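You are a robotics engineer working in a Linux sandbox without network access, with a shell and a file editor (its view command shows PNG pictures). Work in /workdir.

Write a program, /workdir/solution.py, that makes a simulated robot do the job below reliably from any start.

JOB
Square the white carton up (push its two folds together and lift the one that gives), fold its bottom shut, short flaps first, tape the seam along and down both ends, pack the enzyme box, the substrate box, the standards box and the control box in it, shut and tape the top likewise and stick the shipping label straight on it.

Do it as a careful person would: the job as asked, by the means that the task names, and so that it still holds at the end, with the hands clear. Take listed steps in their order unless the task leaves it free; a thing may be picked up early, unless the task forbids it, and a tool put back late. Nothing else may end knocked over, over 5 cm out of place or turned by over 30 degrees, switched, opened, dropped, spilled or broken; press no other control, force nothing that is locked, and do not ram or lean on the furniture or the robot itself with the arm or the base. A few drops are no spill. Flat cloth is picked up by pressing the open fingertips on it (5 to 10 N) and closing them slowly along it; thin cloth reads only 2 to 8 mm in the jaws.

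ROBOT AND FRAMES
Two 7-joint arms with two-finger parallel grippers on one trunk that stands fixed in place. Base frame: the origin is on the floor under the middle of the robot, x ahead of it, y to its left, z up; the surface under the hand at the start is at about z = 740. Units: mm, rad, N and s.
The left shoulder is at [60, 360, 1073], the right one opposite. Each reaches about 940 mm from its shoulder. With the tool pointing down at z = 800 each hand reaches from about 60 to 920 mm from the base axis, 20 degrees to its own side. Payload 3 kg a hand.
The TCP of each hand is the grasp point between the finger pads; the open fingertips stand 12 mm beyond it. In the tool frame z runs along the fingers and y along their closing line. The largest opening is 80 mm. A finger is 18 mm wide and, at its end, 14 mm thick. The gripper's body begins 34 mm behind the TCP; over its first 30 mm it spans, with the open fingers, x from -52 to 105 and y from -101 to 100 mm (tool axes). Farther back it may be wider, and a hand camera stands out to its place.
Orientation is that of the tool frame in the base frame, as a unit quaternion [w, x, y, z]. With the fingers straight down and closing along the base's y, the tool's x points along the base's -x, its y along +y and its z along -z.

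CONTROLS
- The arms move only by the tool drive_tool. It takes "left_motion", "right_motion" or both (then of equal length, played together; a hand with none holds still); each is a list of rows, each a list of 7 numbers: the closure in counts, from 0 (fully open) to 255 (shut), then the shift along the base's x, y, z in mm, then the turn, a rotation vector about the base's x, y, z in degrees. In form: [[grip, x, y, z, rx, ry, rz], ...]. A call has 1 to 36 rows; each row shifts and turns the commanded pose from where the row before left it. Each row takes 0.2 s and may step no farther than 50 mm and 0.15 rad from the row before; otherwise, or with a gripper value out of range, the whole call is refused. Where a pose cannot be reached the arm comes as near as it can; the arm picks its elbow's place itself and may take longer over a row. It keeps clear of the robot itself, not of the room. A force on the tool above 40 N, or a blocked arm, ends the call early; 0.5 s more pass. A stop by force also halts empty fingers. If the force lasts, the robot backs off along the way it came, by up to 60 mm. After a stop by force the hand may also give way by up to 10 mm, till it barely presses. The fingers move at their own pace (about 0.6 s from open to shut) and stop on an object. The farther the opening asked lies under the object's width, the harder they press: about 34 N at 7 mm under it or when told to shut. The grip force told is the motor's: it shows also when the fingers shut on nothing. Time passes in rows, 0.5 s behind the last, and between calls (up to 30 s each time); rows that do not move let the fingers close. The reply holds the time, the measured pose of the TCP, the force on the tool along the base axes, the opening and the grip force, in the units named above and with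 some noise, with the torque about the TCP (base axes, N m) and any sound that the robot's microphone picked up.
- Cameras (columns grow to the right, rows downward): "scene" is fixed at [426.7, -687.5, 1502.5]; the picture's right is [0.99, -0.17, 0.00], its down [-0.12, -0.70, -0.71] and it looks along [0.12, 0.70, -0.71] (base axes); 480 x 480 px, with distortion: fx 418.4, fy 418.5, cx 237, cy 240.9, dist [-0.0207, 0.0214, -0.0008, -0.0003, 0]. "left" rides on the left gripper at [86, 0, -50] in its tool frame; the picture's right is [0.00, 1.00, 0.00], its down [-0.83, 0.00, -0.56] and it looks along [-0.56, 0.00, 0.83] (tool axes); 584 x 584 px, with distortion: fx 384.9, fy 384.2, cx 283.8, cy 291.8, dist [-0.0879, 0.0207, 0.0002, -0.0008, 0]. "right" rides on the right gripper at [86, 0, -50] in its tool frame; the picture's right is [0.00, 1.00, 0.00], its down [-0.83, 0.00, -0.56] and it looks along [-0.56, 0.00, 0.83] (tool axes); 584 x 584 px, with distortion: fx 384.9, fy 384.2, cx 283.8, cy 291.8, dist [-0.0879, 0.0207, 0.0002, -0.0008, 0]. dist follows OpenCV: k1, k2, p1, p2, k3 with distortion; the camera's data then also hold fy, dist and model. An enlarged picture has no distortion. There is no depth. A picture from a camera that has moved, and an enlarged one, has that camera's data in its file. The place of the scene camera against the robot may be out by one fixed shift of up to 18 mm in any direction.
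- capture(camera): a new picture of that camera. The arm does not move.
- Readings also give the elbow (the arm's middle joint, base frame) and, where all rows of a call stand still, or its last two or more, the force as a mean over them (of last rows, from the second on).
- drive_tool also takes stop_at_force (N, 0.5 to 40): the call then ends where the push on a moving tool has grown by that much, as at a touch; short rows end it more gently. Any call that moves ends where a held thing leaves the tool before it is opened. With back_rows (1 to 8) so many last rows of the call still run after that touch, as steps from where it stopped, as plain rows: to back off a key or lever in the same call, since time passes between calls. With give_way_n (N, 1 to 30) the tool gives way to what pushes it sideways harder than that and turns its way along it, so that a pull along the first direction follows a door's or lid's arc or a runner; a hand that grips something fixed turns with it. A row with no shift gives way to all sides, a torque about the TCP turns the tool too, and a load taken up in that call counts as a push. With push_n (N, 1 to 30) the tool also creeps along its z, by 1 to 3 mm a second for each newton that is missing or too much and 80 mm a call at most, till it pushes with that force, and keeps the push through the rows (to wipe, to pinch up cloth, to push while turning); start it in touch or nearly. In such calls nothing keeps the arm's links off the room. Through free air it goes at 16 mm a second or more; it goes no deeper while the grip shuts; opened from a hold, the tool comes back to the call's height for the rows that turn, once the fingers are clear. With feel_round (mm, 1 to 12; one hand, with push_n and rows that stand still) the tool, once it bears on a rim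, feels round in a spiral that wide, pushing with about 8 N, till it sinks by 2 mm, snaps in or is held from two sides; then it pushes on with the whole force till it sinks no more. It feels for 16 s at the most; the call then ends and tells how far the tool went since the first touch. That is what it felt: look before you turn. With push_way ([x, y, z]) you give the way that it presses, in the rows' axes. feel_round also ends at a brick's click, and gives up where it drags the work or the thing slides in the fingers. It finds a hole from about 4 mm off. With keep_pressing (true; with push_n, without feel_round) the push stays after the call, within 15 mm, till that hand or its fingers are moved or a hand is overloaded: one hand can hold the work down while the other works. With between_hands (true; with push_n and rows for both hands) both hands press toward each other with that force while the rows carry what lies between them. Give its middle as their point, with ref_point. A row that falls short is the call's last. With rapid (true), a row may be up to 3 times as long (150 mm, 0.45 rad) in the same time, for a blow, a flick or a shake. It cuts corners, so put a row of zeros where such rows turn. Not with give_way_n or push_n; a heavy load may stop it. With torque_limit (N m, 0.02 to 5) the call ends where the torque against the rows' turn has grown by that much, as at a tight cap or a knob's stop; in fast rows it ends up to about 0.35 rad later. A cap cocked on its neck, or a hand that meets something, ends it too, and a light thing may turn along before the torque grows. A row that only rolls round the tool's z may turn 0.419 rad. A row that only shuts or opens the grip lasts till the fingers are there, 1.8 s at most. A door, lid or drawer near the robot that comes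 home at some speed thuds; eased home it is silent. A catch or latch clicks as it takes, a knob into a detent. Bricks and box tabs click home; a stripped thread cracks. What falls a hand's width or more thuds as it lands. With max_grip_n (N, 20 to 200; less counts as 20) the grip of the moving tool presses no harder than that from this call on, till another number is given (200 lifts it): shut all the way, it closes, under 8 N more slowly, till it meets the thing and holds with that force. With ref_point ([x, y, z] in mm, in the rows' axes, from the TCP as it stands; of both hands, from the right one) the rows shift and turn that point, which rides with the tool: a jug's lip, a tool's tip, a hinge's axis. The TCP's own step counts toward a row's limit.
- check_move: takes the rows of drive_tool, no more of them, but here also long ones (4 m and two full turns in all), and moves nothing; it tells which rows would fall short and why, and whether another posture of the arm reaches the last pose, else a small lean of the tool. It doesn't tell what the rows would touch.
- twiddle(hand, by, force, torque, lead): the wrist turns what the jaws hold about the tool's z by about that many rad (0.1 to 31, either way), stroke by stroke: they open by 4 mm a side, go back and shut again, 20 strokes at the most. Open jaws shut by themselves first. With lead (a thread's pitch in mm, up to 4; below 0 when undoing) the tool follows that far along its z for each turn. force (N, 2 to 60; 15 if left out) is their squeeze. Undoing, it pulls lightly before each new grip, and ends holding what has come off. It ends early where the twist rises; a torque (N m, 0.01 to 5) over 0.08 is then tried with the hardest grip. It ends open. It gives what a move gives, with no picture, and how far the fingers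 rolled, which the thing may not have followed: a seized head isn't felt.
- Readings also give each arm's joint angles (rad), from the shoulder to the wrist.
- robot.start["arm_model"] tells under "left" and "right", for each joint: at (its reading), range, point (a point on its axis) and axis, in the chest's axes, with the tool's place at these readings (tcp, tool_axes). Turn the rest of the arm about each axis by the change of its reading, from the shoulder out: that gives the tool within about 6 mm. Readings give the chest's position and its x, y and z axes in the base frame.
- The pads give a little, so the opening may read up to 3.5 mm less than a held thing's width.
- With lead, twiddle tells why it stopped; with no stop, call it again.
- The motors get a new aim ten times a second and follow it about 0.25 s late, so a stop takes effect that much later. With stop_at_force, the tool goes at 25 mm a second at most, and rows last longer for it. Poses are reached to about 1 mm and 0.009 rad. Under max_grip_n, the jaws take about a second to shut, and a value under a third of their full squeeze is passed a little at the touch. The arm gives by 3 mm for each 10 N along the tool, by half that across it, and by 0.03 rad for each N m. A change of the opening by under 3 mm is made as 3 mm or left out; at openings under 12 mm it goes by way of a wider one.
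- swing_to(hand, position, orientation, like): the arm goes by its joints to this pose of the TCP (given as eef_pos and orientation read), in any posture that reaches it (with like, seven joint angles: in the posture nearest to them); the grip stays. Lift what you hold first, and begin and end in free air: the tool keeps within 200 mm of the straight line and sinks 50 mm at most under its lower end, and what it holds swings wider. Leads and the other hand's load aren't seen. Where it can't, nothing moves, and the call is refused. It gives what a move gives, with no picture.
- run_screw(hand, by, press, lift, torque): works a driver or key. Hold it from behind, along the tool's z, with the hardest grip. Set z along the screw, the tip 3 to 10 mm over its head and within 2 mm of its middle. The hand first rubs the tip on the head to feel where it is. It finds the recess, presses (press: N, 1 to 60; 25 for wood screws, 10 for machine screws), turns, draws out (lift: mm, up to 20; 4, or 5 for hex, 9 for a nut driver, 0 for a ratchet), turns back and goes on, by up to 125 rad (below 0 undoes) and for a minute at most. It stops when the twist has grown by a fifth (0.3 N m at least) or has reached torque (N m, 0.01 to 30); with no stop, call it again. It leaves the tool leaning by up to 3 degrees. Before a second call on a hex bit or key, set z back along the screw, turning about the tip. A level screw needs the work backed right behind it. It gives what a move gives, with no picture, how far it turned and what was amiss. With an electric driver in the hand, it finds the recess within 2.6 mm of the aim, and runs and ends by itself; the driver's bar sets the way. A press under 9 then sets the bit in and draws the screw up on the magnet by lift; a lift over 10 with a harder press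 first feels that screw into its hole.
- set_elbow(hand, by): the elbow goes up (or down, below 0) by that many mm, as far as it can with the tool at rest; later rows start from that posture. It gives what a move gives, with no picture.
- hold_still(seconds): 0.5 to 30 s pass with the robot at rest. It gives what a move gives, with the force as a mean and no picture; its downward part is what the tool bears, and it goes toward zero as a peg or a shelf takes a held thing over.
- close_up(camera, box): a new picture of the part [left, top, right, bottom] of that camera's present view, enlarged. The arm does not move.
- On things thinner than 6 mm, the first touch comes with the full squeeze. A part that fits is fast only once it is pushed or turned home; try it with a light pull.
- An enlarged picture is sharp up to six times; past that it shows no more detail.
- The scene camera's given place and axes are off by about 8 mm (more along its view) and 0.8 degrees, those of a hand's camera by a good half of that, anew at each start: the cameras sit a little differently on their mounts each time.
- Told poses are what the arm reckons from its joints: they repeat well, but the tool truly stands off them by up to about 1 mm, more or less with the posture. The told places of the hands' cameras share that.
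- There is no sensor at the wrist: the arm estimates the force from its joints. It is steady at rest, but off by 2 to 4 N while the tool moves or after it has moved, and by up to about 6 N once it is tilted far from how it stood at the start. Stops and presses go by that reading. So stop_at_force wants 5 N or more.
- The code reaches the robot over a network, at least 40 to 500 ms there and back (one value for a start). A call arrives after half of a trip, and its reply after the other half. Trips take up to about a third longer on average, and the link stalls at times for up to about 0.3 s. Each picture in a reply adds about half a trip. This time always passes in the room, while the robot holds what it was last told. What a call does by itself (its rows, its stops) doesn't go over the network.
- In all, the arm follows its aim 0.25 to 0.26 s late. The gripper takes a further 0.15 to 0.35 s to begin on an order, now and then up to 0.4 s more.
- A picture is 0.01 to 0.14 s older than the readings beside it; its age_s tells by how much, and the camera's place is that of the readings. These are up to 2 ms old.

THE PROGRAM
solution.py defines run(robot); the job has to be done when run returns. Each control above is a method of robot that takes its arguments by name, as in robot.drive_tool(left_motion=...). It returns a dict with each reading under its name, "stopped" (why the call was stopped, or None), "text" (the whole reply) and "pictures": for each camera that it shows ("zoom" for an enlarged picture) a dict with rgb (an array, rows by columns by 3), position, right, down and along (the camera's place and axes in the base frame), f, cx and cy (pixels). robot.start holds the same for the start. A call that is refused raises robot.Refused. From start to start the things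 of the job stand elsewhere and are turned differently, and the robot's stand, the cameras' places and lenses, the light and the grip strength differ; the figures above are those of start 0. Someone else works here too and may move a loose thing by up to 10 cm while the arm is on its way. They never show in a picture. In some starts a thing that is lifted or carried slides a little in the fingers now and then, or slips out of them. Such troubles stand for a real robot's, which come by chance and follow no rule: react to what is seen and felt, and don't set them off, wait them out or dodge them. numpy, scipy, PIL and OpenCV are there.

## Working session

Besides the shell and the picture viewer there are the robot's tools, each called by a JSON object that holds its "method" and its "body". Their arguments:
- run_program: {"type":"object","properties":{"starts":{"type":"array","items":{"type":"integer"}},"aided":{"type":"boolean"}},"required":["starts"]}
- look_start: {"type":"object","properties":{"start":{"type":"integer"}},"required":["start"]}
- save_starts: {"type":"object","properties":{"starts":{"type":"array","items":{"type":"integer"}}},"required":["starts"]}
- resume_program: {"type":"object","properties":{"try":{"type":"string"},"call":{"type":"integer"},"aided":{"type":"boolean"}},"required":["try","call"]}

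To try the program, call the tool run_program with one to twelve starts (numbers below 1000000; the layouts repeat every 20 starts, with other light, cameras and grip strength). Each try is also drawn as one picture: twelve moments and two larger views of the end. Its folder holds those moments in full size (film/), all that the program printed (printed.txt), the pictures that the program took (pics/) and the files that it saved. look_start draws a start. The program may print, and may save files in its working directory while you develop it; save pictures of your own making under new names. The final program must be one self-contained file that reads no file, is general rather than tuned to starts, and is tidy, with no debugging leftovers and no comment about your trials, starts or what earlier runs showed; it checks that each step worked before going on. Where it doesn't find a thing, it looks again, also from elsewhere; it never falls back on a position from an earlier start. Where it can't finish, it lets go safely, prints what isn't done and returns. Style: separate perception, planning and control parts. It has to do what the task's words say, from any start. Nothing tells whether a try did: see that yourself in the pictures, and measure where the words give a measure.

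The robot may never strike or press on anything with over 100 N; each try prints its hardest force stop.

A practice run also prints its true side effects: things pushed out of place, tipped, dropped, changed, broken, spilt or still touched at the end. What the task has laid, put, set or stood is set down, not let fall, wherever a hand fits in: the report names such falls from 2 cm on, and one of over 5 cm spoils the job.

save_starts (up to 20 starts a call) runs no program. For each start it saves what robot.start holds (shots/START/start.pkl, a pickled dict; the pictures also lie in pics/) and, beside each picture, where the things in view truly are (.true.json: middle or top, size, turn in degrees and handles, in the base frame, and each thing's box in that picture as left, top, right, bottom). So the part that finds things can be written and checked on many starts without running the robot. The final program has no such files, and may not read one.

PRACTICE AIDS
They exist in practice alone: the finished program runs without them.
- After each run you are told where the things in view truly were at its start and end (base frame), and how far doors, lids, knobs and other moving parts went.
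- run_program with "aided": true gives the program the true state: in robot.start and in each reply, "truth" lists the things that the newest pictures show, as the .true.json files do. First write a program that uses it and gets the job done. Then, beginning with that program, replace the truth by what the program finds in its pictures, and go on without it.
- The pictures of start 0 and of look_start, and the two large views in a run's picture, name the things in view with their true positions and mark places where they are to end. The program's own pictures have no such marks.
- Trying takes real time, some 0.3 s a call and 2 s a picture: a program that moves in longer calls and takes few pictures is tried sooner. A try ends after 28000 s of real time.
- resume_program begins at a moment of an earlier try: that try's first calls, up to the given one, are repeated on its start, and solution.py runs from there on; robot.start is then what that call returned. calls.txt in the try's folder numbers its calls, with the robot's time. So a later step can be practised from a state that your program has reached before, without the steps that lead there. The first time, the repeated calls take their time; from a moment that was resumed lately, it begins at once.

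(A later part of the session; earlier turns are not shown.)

```bash
cd /workdir && ls && wc -l src/*.py && cat b
```

```text
b
dev
mk
p
pics
runs
shots
solution.py
src
start0
tmp
v
   93 src/aid.py
  158 src/arms.py
  186 src/base.py
    8 src/extra.py
  590 src/job.py
  388 src/plan.py
  479 src/see.py
   14 src/truesee.py
 1916 total
#!/usr/bin/env python3
"""./b [true] [from RUN STEP] [upto STEP] | ./b final"""
import sys,pickle,base64,glob,json
a=sys.argv[1:]; rd=lambda n:open(f'/workdir/src/{n}.py').read()
s=rd('base')+rd('truesee' if 'true' in a else 'see')+rd('plan')+rd('arms')+rd('job')
if 'final' not in a:
    s+=rd('aid'); FROM=None
    if 'from' in a:
        i=a.index('from'); d=glob.glob(f'/workdir/runs/{a[i+1]}*')[0] if '_' not in a[i+1] else '/workdir/runs/'+a[i+1]; m=pickle.load(open(d+'/log.pkl','rb'))['marks'][a[i+2]]
        if 'at' in a: m['call']=int(a[a.index('at')+1])
        FROM=(a[i+2],base64.b64encode(pickle.dumps(m)).decode()); print('resume',d.split('/')[-1],m['call'])
    L=[json.load(open(glob.glob(f'/workdir/runs/03[012]_start{i}/truth.json')[0]))['white carton']['centre'] for i in range(20)]
    s+=f"FROM={FROM!r}\nUPTO={a[a.index('upto')+1] if 'upto' in a else None!r}\nLAYOUTS={L}\n"
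    if 'extra' in a: s+=rd('extra')
compile(s,'solution.py','exec'); open('/workdir/solution.py','w').write(s)
```

```bash
cd /workdir && cat src/base.py src/arms.py
```

```text
"""Sets up a flat carton, packs four boxes in it, tapes it shut and labels it.

Parts: geometry, perception (pictures -> places), planning (places -> tool poses) and control
(arm motions and the checked steps of the job). Lengths are in mm and angles in degrees.
"""
import itertools
from collections import namedtuple
from dataclasses import dataclass, replace
from functools import cached_property, partial

import cv2
import numpy as np
from scipy import ndimage, optimize
from scipy.spatial.transform import Rotation

# ======================================================================================
# Geometry
# ======================================================================================

X, Y, Z = np.eye(3)
HANDS = ("left", "right")
SHOULDER = {"left": np.array([60.0, 360, 1073]), "right": np.array([60.0, -360, 1073])}
CAMERA_IN_TOOL, CAMERA_TILT = np.array([86.0, 0, -50]), 34.2
TABLE_Z = 740.0
TABLE_WIDTH = 1200.0

CARD = 3.5                                  # thickness of the card
HALF_LENGTH, HALF_WIDTH = 121.75, 86.75     # carton's middle to the middle of its walls
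WALL, FLAP = 101.0, 85.5
RIM_BOTTOM_UP, RIM_UPRIGHT = 187.0, 102.75  # hinges of the upper long flaps over the table
BOX_SIZES = {"enzyme": (70, 45, 36), "substrate": (80, 50, 38),
             "standards": (75, 42, 34), "control": (60, 40, 32)}
LABEL_LENGTH, LABEL_WIDTH, FEEDER_HEIGHT = 114.0, 76.0, 75.0
LABEL_OVERHANG = 24.0                       # free end that stands out over the feeder

# The tape gun as it lies: x from its handle to its roller, z up from the table.
GUN_GRIP = np.array([-45, -18, 41.5])
GUN_HANDLE_WIDTH = 22.0
GUN_ROLLER = np.array([141.5, -50.5, 29])
GUN_ROLL, GUN_ROLL_RADIUS = np.array([36.3, 9, 54]), 54.0
TAIL = 43.0                                 # how far the roller runs down each end wall


class Trouble(Exception):
    """A step did not go as planned."""


class NotSeen(Trouble):
    """The pictures don't show the thing."""


def vec(*parts):
    return np.array(parts if len(parts) > 1 else parts[0], float)


def unit(v):
    return vec(v) / np.linalg.norm(v, axis=-1, keepdims=True)


def sin(angle):
    return np.sin(np.radians(angle))


def cos(angle):
    return np.cos(np.radians(angle))


def wrap(angle, period=360):
    return (angle + period / 2) % period - period / 2


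def heading(v):
    return np.degrees(np.arctan2(v[1], v[0]))


def level_distance(a, b):
    return np.hypot(a[0] - b[0], a[1] - b[1])


def rot(axis, angle):
    return Rotation.from_rotvec(unit(axis) * np.radians(angle)).as_matrix()


def frame(z, y):
    """The rotation whose z axis is z and whose y axis is nearest to y."""
    z = unit(z)
    y = unit(y - z * np.dot(y, z))
    return np.column_stack([np.cross(y, z), y, z])


def flap_axes(out, angle):
    """A flap's direction from its hinge and the normal of its outer face."""
    return Z * cos(angle) - out * sin(angle), out * cos(angle) + Z * sin(angle)


PLACE = ("x", "y", "yaw")


@dataclass
class Place:
    """Where a thing is on the table; `along` and `across` are its own x and y."""
    x: float
    y: float
    yaw: float

    @property
    def along(self):
        return vec(cos(self.yaw), sin(self.yaw), 0)

    @property
    def across(self):
        return vec(-sin(self.yaw), cos(self.yaw), 0)

    def at(self, along=0.0, across=0.0, up=0.0):
        return vec(self.x, self.y, TABLE_Z + up) + self.along * along + self.across * across

    def to_base(self, points):
        return self.at() + np.asarray(points) @ rot(Z, self.yaw).T

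    def to_own(self, points):
        return (points - self.at()) @ rot(Z, self.yaw)

    def near(self, other, distance, angle, period=360):
        return (level_distance(self.at(), other.at()) < distance
                and abs(wrap(self.yaw - other.yaw, period)) < angle)


@dataclass
class Box(Place):
    """A box; its size is length, width and height as it lies."""
    size: tuple

    @property
    def on_end(self):
        return self.size[2] == max(self.size)

    @property
    def leftwards(self):
        return self.along * np.sign(self.along[1])


@dataclass
class Tube(Place):
    """The carton lying on its front wall, `along` from bottom to top; flat at a corner of 0."""
    corner: float = 2.0

    @property
    def flat(self):
        return self.corner < 10

    def wall_direction(self, corner):
        return -self.across * cos(corner) + Z * sin(corner)


@dataclass
class Carton(Place):
    """The standing carton, `along` its seam. Its upper flaps stand up at 0 and are shut at 90."""
    rim: float = RIM_UPRIGHT
    left: float = 0.0
    right: float = 0.0
    near_flap: float = 0.0
    far_flap: float = 0.0
    skew: float = 0.0

    @property
    def shut(self):
        return min(self.left, self.right) > 85

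    def holds(self, points):
        return (abs(self.to_own(points)[..., :2]) < (HALF_LENGTH + 12, HALF_WIDTH + 12)).all(-1)

    def lid(self, along=0.0, across=0.0, up=0.0):
        """A point given from the middle of the shut upper face."""
        return self.at(along, across, self.rim + CARD / 2 + up)



@dataclass
class Table:
    front: float
    left: float
    leaflet_foot: Place

    def holds(self, points):
        """Which points lie over the part of the table in front of the rolls at its back."""
        return (abs(points[..., :2] - (self.front + 250, self.left - TABLE_WIDTH / 2)) < (258, TABLE_WIDTH / 2 + 25)).all(-1)

# ======================================================================================
# Control
# ======================================================================================

EASY_POSTURE = (0, 0, 0, 2.2, 0, 1, 0)
SAFE_Z = TABLE_Z + 340


class Arms:
    """Moves the hands along lists of poses and keeps the newest readings."""

    def __init__(self, robot):
        self.robot = robot
        self.readings = robot.start
        self.sounds = ""
        self.aim = {hand: opened(self.pose(hand), self.width(hand)) for hand in HANDS}

    def pose(self, hand):
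        w, x, y, z = self.readings[hand + "_orientation"]
        return Pose(vec(self.readings[hand + "_eef_pos"]), Rotation.from_quat([x, y, z, w]).as_matrix())

    def force(self, hand):
        return vec(self.readings[hand + "_ft_force"])

    def width(self, hand):
        return self.readings[hand + "_grip_width"]

    def grip_force(self, hand):
        return self.readings[hand + "_gripper_force"]

    def call(self, control, **arguments):
        try:
            reply = getattr(self.robot, control)(**arguments)
        except self.robot.Refused as refusal:
            raise Trouble(f"{control} was refused: {refusal}") from refusal
        if "left_eef_pos" in reply:
            self.readings = reply
        self.sounds += str(reply.get("heard") or "")
        return reply

    def picture(self, camera):
        return self.call("capture", camera=camera)["pictures"][camera]

    def wait(self, seconds):
        self.call("hold_still", seconds=seconds)

    def take_aim_from_readings(self, *hands):
        for hand in hands:
            self.aim[hand] = opened(self.pose(hand), self.aim[hand].opening)

    def in_steps(self, paths, step, turn):
        """Cuts equally long paths into rows that the hands play together."""
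        last = {hand: self.aim[hand] for hand in paths}
        for poses in zip(*paths.values()):
            goal = {hand: Pose(*(old if new is None else new for old, new in zip(last[hand], pose)))
                    for hand, pose in zip(paths, poses)}
            shift = {hand: goal[hand].p - last[hand].p for hand in paths}
            spin = {hand: Rotation.from_matrix(goal[hand].R @ last[hand].R.T).as_rotvec()
                    for hand in paths}
            count = int(np.ceil(max(max(1, np.linalg.norm(shift[hand]) / step,
                                        np.linalg.norm(spin[hand]) / np.radians(turn))
                                    for hand in paths)))
            for share in np.arange(1, count + 1) / count:
                yield {hand: Pose(last[hand].p + shift[hand] * share,
                                  Rotation.from_rotvec(spin[hand] * share).as_matrix() @ last[hand].R,
                                  goal[hand].opening) for hand in paths}
            last = goal

    def row_to(self, hand, pose):
        last, self.aim[hand] = self.aim[hand], pose
        closure = int(round(np.clip(255 * (1 - pose.opening / 80), 0, 255)))
        spin = Rotation.from_matrix(pose.R @ last.R.T).as_rotvec(degrees=True)
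        return [closure, *map(float, pose.p - last.p), *map(float, spin)]

    def move(self, step=40.0, turn=8.0, exact=True, gentle=False, **paths):
        """Plays left= and/or right= lists of poses, at most `step` and `turn` in a row. A stop
        is a Trouble, and so are a pose out of reach, if `exact`, and a touch, if `gentle`."""
        guard = {"stop_at_force": 10} if gentle else {}
        steps = list(self.in_steps(paths, step, turn))
        for first in range(0, len(steps), 36):
            reply = self.call("drive_tool", **guard, **{
                hand + "_motion": [self.row_to(hand, poses[hand]) for poses in steps[first:first + 36]]
                for hand in paths})
            if reply["stopped"]:
                self.take_aim_from_readings(*HANDS)
                raise Trouble(f"the arm stopped: {reply['stopped']}")
            for hand in paths:
                if any(key.startswith(f"{hand} hand out of reach") for key in reply):
                    miss = np.linalg.norm(self.pose(hand).p - self.aim[hand].p)
                    self.take_aim_from_readings(hand)
                    if exact and miss > 6:
                        raise Trouble(f"the {hand} hand fell {miss:.0f} mm short")

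    def move_one(self, hand, *poses, **options):
        self.move(**{hand: poses}, **options)

    def move_both(self, pairs, **options):
        left, right = zip(*pairs)
        self.move(left=left, right=right, **options)

    def shift(self, hand, shift, **options):
        self.move_one(hand, Pose(self.aim[hand].p + shift), **options)

    def set_opening(self, hand, opening):
        self.move_one(hand, Pose(opening=opening), Pose())

    def travel(self, **goals):
        """Goes through free air towards one pose a hand. A wide turn leads through the wrist's
        middle position, since the shorter way round may be barred by its stops."""
        paths = {hand: [goal, Pose(), Pose()] for hand, goal in goals.items()}
        if any(np.trace(goal.R @ self.aim[hand].R.T) < 0 for hand, goal in goals.items()):
            for hand, goal in goals.items():
                paths[hand].insert(0, Pose((self.aim[hand].p + goal.p) / 2, DOWN))
        self.move(exact=False, **paths)

    def reach(self, **goals):
        """Travels, and makes up for what the way fell short."""
        self.travel(**goals)
        if any(np.linalg.norm(self.pose(hand).p - goal.p) > 3 for hand, goal in goals.items()):
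            self.wait(0.5)
            self.take_aim_from_readings(*goals)
            self.move(**{hand: [goal, Pose()] for hand, goal in goals.items()})
        self.take_aim_from_readings(*goals)

    def swing(self, hand, pose, posture):
        """Goes by the joints to a pose high in free air, in the posture nearest the given one."""
        x, y, z, w = map(float, Rotation.from_matrix(pose.R).as_quat())
        reply = self.call("swing_to", hand=hand, position=list(map(float, pose.p)),
                          orientation=[w, x, y, z], like=list(map(float, posture)))
        self.take_aim_from_readings(hand)
        if reply["stopped"]:
            raise Trouble(f"the arm stopped: {reply['stopped']}")

    def untwist(self):
        """Brings an elbow that has wandered aside up again. The hands have to be high."""
        for hand in HANDS:
            joints = self.readings[hand + "_joint angles"]
            if abs(joints[2]) > 1.3 or joints[1] < -0.8:
                self.swing(hand, self.pose(hand), EASY_POSTURE)

    def rise(self, *hands):
        """Straight up, to above everything on the table."""
        self.move(exact=False, **{hand: [Pose(np.maximum(self.aim[hand].p, (-np.inf, -np.inf, SAFE_Z)))]
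                                  for hand in hands})

    def rest(self, *hands):
        """Up and to the hand's own side, and out of any twisted posture."""
        rest = {hand: Pose(vec(480, SHOULDER[hand][1] * 1.2, SAFE_Z), DOWN) for hand in hands}
        self.rise(*hands)
        for hand in hands:
            if abs(self.readings[hand + "_joint angles"][6]) > 2.4:
                self.swing(hand, rest[hand], EASY_POSTURE)
        self.move(exact=False, **{hand: [rest[hand]] for hand in hands})
        for hand in hands:
            if np.abs(vec(self.readings[hand + "_joint angles"]) - EASY_POSTURE).max() > 0.8:
                self.swing(hand, rest[hand], EASY_POSTURE)
```

```bash
cd /workdir && cat src/see.py
```

```text
# ======================================================================================
# Perception
# ======================================================================================

CORNERS = vec(list(itertools.product((-1, 1), repeat=3)))
COLOURS = {"enzyme": (0, 16, 0.2), "substrate": (49, 11, 0.26), "standards": (214, 25, 0.2),
           "control": (128, 32, 0.16), "gun": (214, 25, 0.24), "tape": (30, 11, 0.26)}    # hue, spread, saturation
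MAP_STEP = 4
MAP = np.moveaxis(np.mgrid[120:1150:MAP_STEP, -820:860:MAP_STEP, 0:1], 0, -1)[:, :, 0] + TABLE_Z * Z
SEARCHES = ((18, 6, 3), (128, 36, 8))    # distance, angle and step: near the guess, then widely
DIRECTIONS = 12     # edges are sorted into so many directions


class View:
    """A hand camera's picture, freed of its colour cast. `mount` corrects the camera's told
    place: a shift and a turn in its own axes."""

    def __init__(self, picture, mount):
        self.picture = picture
        told = vec([picture["right"], picture["down"], picture["along"]]).T
        self.eye = vec(picture["position"]) + told @ mount[:3]
        self.axes = told @ Rotation.from_rotvec(mount[3:], degrees=True).as_matrix()
        self.focal = vec(picture["f"], picture.get("fy", picture["f"]))
        self.centre = vec(picture["cx"], picture["cy"])
        self.distortion = vec(picture.get("dist", np.zeros(5)))

    def remounted(self, mount):
        return View(self.picture, mount)

    def project(self, points):
        own = (points - self.eye) @ self.axes
        x, y = np.moveaxis(own[..., :2] / np.maximum(own[..., 2:], 1), -1, 0)
        k1, k2, p1, p2, _ = self.distortion
        r2 = np.minimum(x * x + y * y, 2)
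        radial = 1 + k1 * r2 + k2 * r2 * r2 + 2 * np.clip(p1 * y + p2 * x, -0.02, 0.02)
        return np.stack([x * radial + p2 * r2, y * radial + p1 * r2], -1) * self.focal + self.centre

    def own_rays(self, pixels):
        matrix = vec([[self.focal[0], 0, self.centre[0]], [0, self.focal[1], self.centre[1]], Z])
        flat = cv2.undistortPoints(vec(pixels).reshape(-1, 1, 2), matrix, self.distortion)[:, 0]
        return unit(np.column_stack([flat, np.ones(len(flat))]))

    def level_points(self, pixels, up):
        """Where the pixels' rays come down to this height over the table."""
        rays = self.own_rays(pixels) @ self.axes.T
        return self.eye + rays * (TABLE_Z + up - self.eye[2]) / np.minimum(rays[:, 2:], -1e-3)

    def shows(self, points):
        return sample(self.unhidden, self.project(points)) > 0

    @cached_property
    def unhidden(self):
        """The pixels that are clear of the picture's border and of the hand's open fingers."""
        mask = np.pad(np.ones(np.subtract(self.picture["rgb"].shape[:2], 8), np.uint8), 4)
        tool = frame(self.axes[:, 2], self.axes[:, 0]) @ rot(Y, CAMERA_TILT)
        for side in (1, -1):
            finger = (CORNERS * (12, 15, 28) + (0, 51 * side, -14) - CAMERA_IN_TOOL) @ tool.T + self.eye
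            cv2.fillConvexPoly(mask, cv2.convexHull(self.project(finger).astype(np.int32)), 0)
        return mask

    @cached_property
    def rgb(self):
        rgb = cv2.GaussianBlur(self.picture["rgb"].astype(np.float32), (0, 0), 0.7)
        plain = rgb[(rgb.min(2) > 0.6 * rgb.max(2)) & (rgb.min(2) > 0.7 * np.median(rgb)) & (rgb.max(2) < 245)]
        return rgb / np.median(plain / plain.mean(1, keepdims=True), axis=0)

    def coloured(self, thing):
        hue, spread, saturation = COLOURS[thing]
        hsv = cv2.cvtColor(self.rgb, cv2.COLOR_RGB2HSV)
        strong = hsv[..., 1] * hsv[..., 2] > saturation * (hsv[..., 2] + 25)
        return (strong & (abs(wrap(hsv[..., 0] - hue)) < spread)).astype(np.uint8)

    def patches(self, thing):
        """The pixels of each patch that has this thing's colour."""
        _, numbers, stats, _ = cv2.connectedComponentsWithStats(self.coloured(thing))
        return [np.argwhere(numbers == i)[:, ::-1] for i in np.flatnonzero(stats[:, 4] > 30) if i]

    @cached_property
    def shade(self):
        return np.log(self.rgb + 25)

    @cached_property
    def edge_distances(self):
        """For each direction, how far each pixel is from an edge that runs that way."""
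        slopes = [cv2.Sobel(cv2.GaussianBlur(self.shade.mean(2), (0, 0), 1.0), -1, *order) for order in ((1, 0), (0, 1))]
        edges = cv2.Canny(*((1000 * slope).astype(np.int16) for slope in slopes), 70, 160, L2gradient=True) > 0
        across = np.degrees(np.arctan2(slopes[1], slopes[0]))
        others = [~(edges & (abs(wrap(across - 180 * i / DIRECTIONS, 180)) < 16)) for i in range(DIRECTIONS)]
        return np.stack([cv2.distanceTransform(other.astype(np.uint8), cv2.DIST_L2, 3) for other in others], -1)


def sample(image, pixels, *layer):
    """The image at the nearest pixels, or at its border for those outside."""
    at = np.clip(np.rint(pixels).astype(int), 0, np.subtract(image.shape[1::-1], 1))
    return image[(at[..., 1], at[..., 0], *layer)]


def varied(thing, names, numbers):
    return replace(thing, **dict(zip(names, map(float, numbers))))


def adjust(thing, names, misfit, scale):
    """Changes the named numbers of a thing till its misfit is least, outliers aside."""
    start = vec([getattr(thing, name) for name in names])
    result = optimize.least_squares(lambda change: np.r_[misfit(varied(thing, names, start + change)), 0.02 * change],
                                    0 * start, loss="cauchy", f_scale=scale, x_scale=5.0, ftol=1e-4)
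    return varied(thing, names, start + result.x)


# ---- the cameras' mounts ----

def ray_misses(views, rays):
    """The angle by which pairs of rays from two views miss each other, and how far off they meet."""
    a, b, base = rays[0] @ views[0].axes.T, rays[1] @ views[1].axes.T, views[1].eye - views[0].eye
    normal = np.cross(a, b)
    square = (normal ** 2).sum(1) + 1e-12
    ranges = vec([(np.cross(base, ray) * normal).sum(1) / square for ray in (b, a)])
    return normal @ base / np.sqrt(square) / np.hypot(*ranges), ranges.min(0)


def fit_mounts(views_by_hand):
    """How the cameras really sit on the hands: the mounts at which views of the same details agree."""
    sift, details = cv2.SIFT_create(3000, contrastThreshold=0.012), []
    for hand, views in enumerate(views_by_hand):
        for view in views:
            grey = cv2.cvtColor(view.picture["rgb"], cv2.COLOR_RGB2GRAY)
            points, looks = sift.detectAndCompute(grey, view.unhidden)
            details.append((hand, view, view.own_rays([point.pt for point in points]), np.sqrt(looks)))
    pairs = []
    for pair in itertools.combinations(details, 2):
        hands, views, rays, looks = zip(*pair)
        rays = vec([(rays[0][best.queryIdx], rays[1][best.trainIdx])
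                    for best, next_best in cv2.BFMatcher().knnMatch(*looks, k=2)
                    if best.distance < 0.85 * next_best.distance]).reshape(-1, 2, 3).swapaxes(0, 1)
        miss, distance = ray_misses(views, rays)
        pairs.append((hands, views, rays[:, (abs(miss) < 0.04) & (distance > 200) & (distance < 4000)]))

    def misfit(numbers):
        mounts = numbers.reshape(2, 6)
        misses = [400 * ray_misses([view.remounted(mounts[hand]) for hand, view in zip(hands, views)], rays)[0]
                  for hands, views, rays in pairs]
        return np.concatenate([*misses, *(mounts / (12, 12, 12, 1.2, 1.2, 1.2))])

    numbers = np.zeros(12)
    for scale in (3, 1, 0.4):
        numbers = optimize.least_squares(misfit, numbers, loss="cauchy", f_scale=scale).x
    return dict(zip(HANDS, numbers.reshape(2, 6)))


# ---- searching the whole table ----

def best_match(views, up, layers_of, template, yaws, allowed):
    """Where a template of weighted points best fits what the views show at this height."""
    points = MAP + up * Z
    seen = [view.shows(points)[..., None] for view in views]
    layers = sum(layers_of(view, view.project(points)) * s for view, s in zip(views, seen)) / (sum(seen) + 1)
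    best, reach = (-np.inf, None), int(np.linalg.norm(template(0)[0], axis=1).max() / MAP_STEP) + 1
    for yaw in yaws:
        offsets, weights = template(yaw)
        kernel = np.zeros((2 * reach + 1, 2 * reach + 1, layers.shape[2]))
        np.add.at(kernel, tuple(np.rint(offsets[:, :2] / MAP_STEP).astype(int).T + reach), weights / len(weights))
        score = allowed(MAP) * sum(cv2.filter2D(layers[..., i], -1, kernel[..., i], borderType=cv2.BORDER_CONSTANT)
                                   for i in range(layers.shape[2]))
        if score.max() > best[0]:
            best = score.max(), Place(*MAP.reshape(-1, 3)[score.argmax(), :2], yaw)
    STAT['match'] = best[0]
    return best[1]


def match_outline(views, corners, up, yaws, allowed):
    """Where a level outline lies that has its bright side on the left."""
    def slopes(view, pixels):
        slope = np.stack(np.gradient(cv2.GaussianBlur(sample(view.shade, pixels).mean(2), (0, 0), 1.0)), -1)
        return slope / (np.linalg.norm(slope, axis=2, keepdims=True) + 0.04)

    corners = np.pad(vec(corners), ((0, 0), (0, 1)))
    points, normals = vec([(point, np.cross(Z, unit(b - a))) for a, b in zip(corners, corners[1:])
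                           for point in np.linspace(a, b, int(level_distance(a, b) / 2))]).swapaxes(0, 1)
    return best_match(views, up, slopes, lambda yaw: (points @ rot(Z, yaw).T, (normals @ rot(Z, yaw).T)[:, :2]),
                      yaws, allowed)


def rectangle(x0, x1, y0, y1):
    return [(x0, y0), (x1, y0), (x1, y1), (x0, y1), (x0, y0)]


def circle(middle, radius):
    return vec([middle + radius * vec(cos(a), sin(a), 0) for a in range(0, 360, 8)])


def find_table(views):
    """The table's edges and the foot of the leaflet that stands on it."""
    corner = match_outline(views, [(400, 0), (0, 0), (0, -TABLE_WIDTH), (400, -TABLE_WIDTH)], 0, [0],
                           lambda points: (points[..., 0] < 600) & (points[..., 1] > 300))
    middle = corner.at(480, -TABLE_WIDTH / 2)
    foot = match_outline(views, [(0, 210), (0, -210)], 2, range(-20, 21, 2),
                         lambda points: (abs(points - middle) < (110, 120, 1)).all(-1))
    return Table(corner.x, corner.y, foot)


# ---- fitting slabs to edges ----

def slab(origin, axes, *spans):
    """A cuboid as its three half edges and its middle, in columns."""
    axes, spans = np.transpose(axes), vec(spans)
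    return np.column_stack([axes * np.ptp(spans, axis=1) / 2, origin + axes @ spans.mean(1)])


class Outline:
    """Points on those edges of a thing's slabs that a view shows."""

    def __init__(self, view, slabs):
        inverse = np.linalg.inv(slabs[:, :, :3])
        eyes = np.einsum("sij,sj->si", inverse, view.eye - slabs[:, :, 3])
        marks = []
        for index, axis, a, b in itertools.product(range(len(slabs)), range(3), (1, -1), (1, -1)):
            sizes = 2 * np.linalg.norm(slabs[index, :, :3], axis=0)
            faces_shown = int(a * eyes[index, axis - 2] > 1) + int(b * eyes[index, axis - 1] > 1)
            if faces_shown == 1 or faces_shown == 2 and sizes.min() > 10:
                marks += [(index, axis, *(t, a, b, t, a, b)[3 - axis:6 - axis], 1)
                          for t in np.linspace(-1, 1, 6 + int(sizes[axis] / 9))[1:-1]]
        marks = vec(marks)
        self.view, self.index, self.own = view, marks[:, 0].astype(int), marks[:, 2:]
        points = self.points(slabs)
        ways = np.einsum("sij,pj->psi", inverse, points - view.eye) + 1e-9
        entry, exit_ = np.sort([(-1 - eyes) / ways, (1 - eyes) / ways], axis=0)
        hidden = (entry.max(2) < np.minimum(exit_.min(2) - 1e-4, 0.99)).any(1)
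        run = view.project(points + unit(slabs[self.index, :, marks[:, 1].astype(int)])) - view.project(points)
        keep = ~hidden & view.shows(points)
        self.index, self.own, self.normals = self.index[keep], self.own[keep], unit(run[keep, ::-1] * (1, -1))

    def points(self, slabs):
        return np.einsum("pij,pj->pi", slabs[self.index], self.own)

    def nearness(self, points, reach):
        """From 1 for points that fall on an edge of their direction to 0 at `reach` pixels from one."""
        direction = np.rint(heading(self.normals.T) * DIRECTIONS / 180).astype(int) % DIRECTIONS
        return np.maximum(1 - (sample(self.view.edge_distances, self.view.project(points), direction) / reach) ** 2, 0)

    def snap(self, slabs, reach):
        """The edge pixels nearby across the outline, and how far each can be trusted."""
        pixels, steps = self.view.project(self.points(slabs)), np.arange(-reach - 1, reach + 1.1, 0.25)
        grid = pixels[:, None] + self.normals[:, None] * steps[:, None]
        aside = self.normals[:, None, ::-1] * (1, -1)
        profile = np.mean([cv2.remap(self.view.shade, (grid + t * aside).astype(np.float32), None, cv2.INTER_CUBIC,
                                     borderMode=cv2.BORDER_REPLICATE) for t in (-3, -1, 1, 3)], axis=0)
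        contrast, steps = np.linalg.norm(profile[:, 8:] - profile[:, :-8], axis=2), steps[4:-4]
        peaks = (contrast == ndimage.maximum_filter1d(contrast, 9, mode="constant", cval=0)) & (abs(steps) < reach)
        trust = peaks * contrast ** 2 / (contrast ** 2 + 0.2 ** 2)
        best = (trust * (1 - 0.6 * (steps / reach) ** 2)).argmax(1)
        return pixels + self.normals * steps[best, None], trust[np.arange(len(best)), best]


def outlines(views, slabs):
    found = [outline for outline in (Outline(view, slabs) for view in views) if len(outline.index) > 5]
    if not found:
        raise NotSeen("it is out of view")
    return found


def edge_support(views, slabs, reach=3.0):
    """The share of the outlines that lies on edges."""
    return np.concatenate([o.nearness(o.points(slabs), reach) for o in outlines(views, slabs)]).mean()


def search_place(views, slabs_of, thing, distance, angle, step):
    """The place within this distance and angle at which the thing's outline best meets edges."""
    slabs = slabs_of(thing)
    shifts = vec(list(itertools.product(*[np.arange(-distance, distance + 1, step)] * 2, [0])))
    shown, best = outlines(views, slabs), (-1, None)
    for turn in np.linspace(-angle, angle, 2 * (angle // 3) + 1):
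        score = sum(o.nearness((o.points(slabs) - thing.at()) @ rot(Z, turn).T + thing.at() + shifts[:, None],
                               step + 2).sum(1) for o in shown)
        if score.max() > best[0]:
            best = score.max(), (*(thing.at() + shifts[score.argmax()])[:2], thing.yaw + turn)
    return varied(thing, PLACE, best[1])


def search_angle(views, slabs_of, thing, name, angles):
    """The best of these angles for a part that turns."""
    def merit(angle):
        slabs = slabs_of(varied(thing, [name], [angle]))
        return (sum((o.nearness(o.points(slabs), 5) - 0.4).sum() for o in outlines(views, slabs))
                - 0.03 * abs(angle - getattr(thing, name)))

    return varied(thing, [name], [max(angles, key=merit)])


def fit_edges(views, slabs_of, thing, names):
    for reach in (8, 5, 3, 3):
        slabs = slabs_of(thing)
        found = [(outline, *outline.snap(slabs, reach)) for outline in outlines(views, slabs)]

        def misfit(candidate):
            moved = slabs_of(candidate)
            return np.concatenate([((o.view.project(o.points(moved)) - pixels) * o.normals).sum(1) * trust
                                   for o, pixels, trust in found])

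        thing = adjust(thing, names, misfit, reach / 4)
    return thing


def first_supported(views, slabs_of, candidates, least, name):
    for thing in candidates:
        STAT['support'] = edge_support(views, slabs_of(thing)); STAT['last'] = thing
        if edge_support(views, slabs_of(thing)) > least:
            return thing
    raise NotSeen(f"the {name} isn't to be seen")


def tube_slabs(tube):
    slant, half = tube.wall_direction(tube.corner), WALL / 2 + FLAP
    level, rising = (tube.along, tube.across, Z), (tube.along, slant, np.cross(slant, tube.along))
    return vec([slab(tube.at(), level, (-half, half), (-120, 120), (0, CARD)),
                slab(tube.at(up=CARD) + 170 * slant, level, (-half, half), (-120, 120), (0, CARD)),
                *(slab(tube.at(0, 120 * side, CARD), rising, (CARD - half, half - CARD), (0, 170), (0, CARD * side))
                  for side in (1, -1))])


def find_tube(views, guess):
    def candidates():
        for limits in SEARCHES:
            tube = search_place(views, tube_slabs, guess, *limits)
            if guess.flat:
                yield fit_edges(views, tube_slabs, tube, PLACE)
            tube = search_angle(views, tube_slabs, tube, "corner", range(2, 135, 2))
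            sheared = [Tube(*tube.at(0, -3 * by)[:2], tube.yaw, tube.corner + by) for by in (-3, 0, 3)]
            yield max((fit_edges(views, tube_slabs, start, (*PLACE, "corner")) for start in sheared),
                      key=lambda fit: edge_support(views, tube_slabs(fit)))

    return first_supported(views, tube_slabs, candidates(), 0.5, "carton")


def search_tube(views, table):
    place = match_outline(views, rectangle(-135, 135, -290, 120), 12, range(-60, 61, 2), table.holds)
    return find_tube(views, Tube(place.x, place.y, place.yaw))


def carton_slabs(carton):
    across, slabs, half = rot(Z, carton.skew) @ carton.across, [], (-CARD / 2, CARD / 2)
    sides = [(across * HALF_WIDTH, carton.along, 120, 120, carton.rim, (carton.left, carton.right)),
             (carton.along * HALF_LENGTH, -across, 85, 82, carton.rim - CARD, (carton.far_flap, carton.near_flap))]
    for offset, run, wall, flap, rim, angles in sides:
        for side, angle in zip((1, -1), angles):
            foot, out = carton.at() + offset * side, np.cross(Z, run) * side
            slabs += [slab(foot, (run, Z, out), (-wall, wall), (0, rim), half),
                      slab(foot + rim * Z, (run, *flap_axes(out, angle)), (-flap, flap), (0, FLAP), half)]
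    return vec(slabs)


def find_carton(views, guess):
    """The standing carton and the angles of those flaps that are free to move and can be seen."""
    longs = {} if guess.shut else {"left": 90, "right": 90}
    shorts = {"near_flap": 102, "far_flap": 102}

    def candidates():
        for limits in SEARCHES:
            carton, flaps = search_place(views, carton_slabs, guess, *limits), []
            for name, most in (longs | shorts).items():
                if name in longs or min(carton.left, carton.right) < 35:
                    carton = search_angle(views, carton_slabs, carton, name, range(-70, most + 1, 4))
                    flaps.append(name)
            yield fit_edges(views, carton_slabs, carton, (*PLACE, *flaps, *["skew"] * (len(views) > 1)))

    return first_supported(views, carton_slabs, candidates(), 0.5, "carton")


def label_slabs(label):
    return slab(label.at(up=FEEDER_HEIGHT), (label.along, label.across, Z), vec(-1, 1) * LABEL_LENGTH / 2,
                vec(-1, 1) * LABEL_WIDTH / 2, (0, 0.1))[None]


def find_label(views, allowed):
    outline = rectangle(-LABEL_LENGTH / 2, LABEL_LENGTH / 2, -LABEL_WIDTH / 2, LABEL_WIDTH / 2)
    label = match_outline(views, outline, FEEDER_HEIGHT, range(-75, 76, 5), allowed)
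    return first_supported(views, label_slabs, [fit_edges(views, label_slabs, label, PLACE)], 0.6, "label")


# ---- fitting coloured things to their patches ----

COMPASS = circle(0 * X, 1)[:, :2].T


def fit_patches(thing, shapes):
    """Fits a thing to (view, its points, pixels): they have to reach equally far in all directions.
    Returns the typical miss in pixels too."""
    extents = [(pixels @ COMPASS).max(0) for _, _, pixels in shapes]

    def misfit(candidate):
        return np.concatenate([(view.project(candidate.to_base(points)) @ COMPASS).max(0) - extent
                               for (view, points, _), extent in zip(shapes, extents)])

    thing = adjust(adjust(thing, PLACE, misfit, 8), PLACE, misfit, 1.5)
    return np.minimum(abs(misfit(thing)), 10).mean(), thing


def find_box(views, name, allowed, floor=0.0):
    """The box within the allowed area, however it lies."""
    patches = []
    for view in views:
        for pixels in view.patches(name):
            points = view.level_points(pixels, floor + 25)
            inside = allowed(points)
            if inside.sum() > 30 and inside.mean() > 0.02:
                middle = points[inside].mean(0)
                patches.append((inside.sum() * np.sum((middle - view.eye) ** 2), middle, view, pixels[inside]))
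    if not patches:
        raise NotSeen(f"the {name} box isn't to be seen")
    groups = [[p for p in patches if level_distance(p[1], patch[1]) < 60] for patch in patches]
    group = max(groups, key=lambda members: sum(np.sqrt(p[0]) for p in members))
    middle = np.average([p[1] for p in group], 0, [p[0] for p in group])
    views = list(dict.fromkeys(p[2] for p in sorted(group, key=lambda p: -len(p[3]))))[:3]

    def slabs_of(box):
        return slab(box.at(up=floor), (box.along, box.across, Z), *((-1, 1), (-1, 1), (0, 2)) * vec([box.size]).T / 2)[None]

    def merit(box):
        corners = box.to_base((CORNERS + Z) * box.size / 2 + floor * Z)
        outside = [np.maximum((pixels @ COMPASS).max(0) - (view.project(corners) @ COMPASS).max(0), 0).mean()
                   for _, _, view, pixels in group]
        return (edge_support(views, slabs_of(box)) + 0.08 * (box.size == BOX_SIZES[name])
                - min(0.1 * np.average(outside, weights=[p[0] for p in group]), 0.3))

    length, width, height = BOX_SIZES[name]
    rough = [search_place(views, slabs_of, Box(*middle[:2], yaw, size), 33, 5, 3) for yaw in range(0, 180, 15)
             for size in ((length, width, height), (length, height, width), (height, width, length))]
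    fine = [fit_edges(views, slabs_of, box, PLACE) for box in sorted(rough, key=merit)[-8:]]
    STAT['box'] = [round(max([merit(b) for b in fine if b.size[2]==h]+[0]), 2) for h in (height, width, length)]
    return first_supported(views, slabs_of, [max(fine, key=merit)], 0.5, f"{name} box")


GUN_HUB = circle(GUN_ROLL, 35.3)
GUN_HANDLE = (CORNERS[:, None] * (59.4, 4.9, 10.4) + (-87.6, -18, 30.7)
              + 5.4 * unit([c for c in itertools.product((-1, 0, 1), repeat=3) if any(c)])).reshape(-1, 3)


def find_gun(views, allowed):
    """The gun by its blue handle and the blue hub of its roll of tape."""
    blue = np.vstack([np.linspace((-148, -18, 0), (-30, -18, 0), 60), circle(GUN_ROLL, 25)])
    marks = np.vstack([blue, circle(GUN_ROLL, 46)])
    weights = np.eye(2)[(np.arange(len(marks)) >= len(blue)).astype(int)]
    gun = best_match(views, 48, lambda view, pixels: sample(np.dstack([view.coloured("gun"), view.coloured("tape")]), pixels),
                     lambda yaw: (marks @ rot(Z, yaw).T, weights), range(-90, 91, 3), allowed)
    shapes = []
    for view, part in itertools.product(views, (GUN_HANDLE, GUN_HUB)):
        expected = view.project(gun.to_base(part))
        patches = [p for p in view.patches("gun") if abs((p @ COMPASS).max(0) - (expected @ COMPASS).max(0)).max() < 25]
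        if patches and view.shows(gun.to_base(part)).all():
            shapes.append((view, part, max(patches, key=len)))
    if len({id(part) for _, part, _ in shapes}) < 2:
        raise NotSeen("the tape gun isn't to be seen")
    miss, gun = fit_patches(gun, shapes)
    STAT['gun'] = (len(shapes), round(miss, 2))
    return gun


# ---- checking the work ----

def tape_cover(views, carton):
    """The share that tape covers of the seam, and of its line down the far and the near wall."""
    downs = np.linspace(-10, -42, 17)
    lines = [(Z, [carton.lid(along) for along in np.linspace(-112, 112, 57)])]
    lines += [(end * carton.along, [carton.lid(end * 124, 0, up) for up in downs]) for end in (1, -1)]
    shares = []
    for normal, points in lines:
        view = max(views, key=lambda v: unit(v.eye - points[0]) @ normal)
        band = vec(points)[:, None] + np.outer((-8, 0, 8), carton.across)
        shares.append(sample(view.coloured("tape"), view.project(band)).mean())
    return shares


def print_cover(views, carton, across):
    """The share of black print in the place on the lid that is meant for the label."""
    points = vec([carton.lid(u, across + v) for u in range(-52, 53, 2) for v in range(-14, 33, 2)])
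    greys = [sample(view.rgb, view.project(points)).max(1) for view in views]
    return max((grey < 0.75 * np.percentile(grey, 80)).mean() for grey in greys)
STAT={}
```

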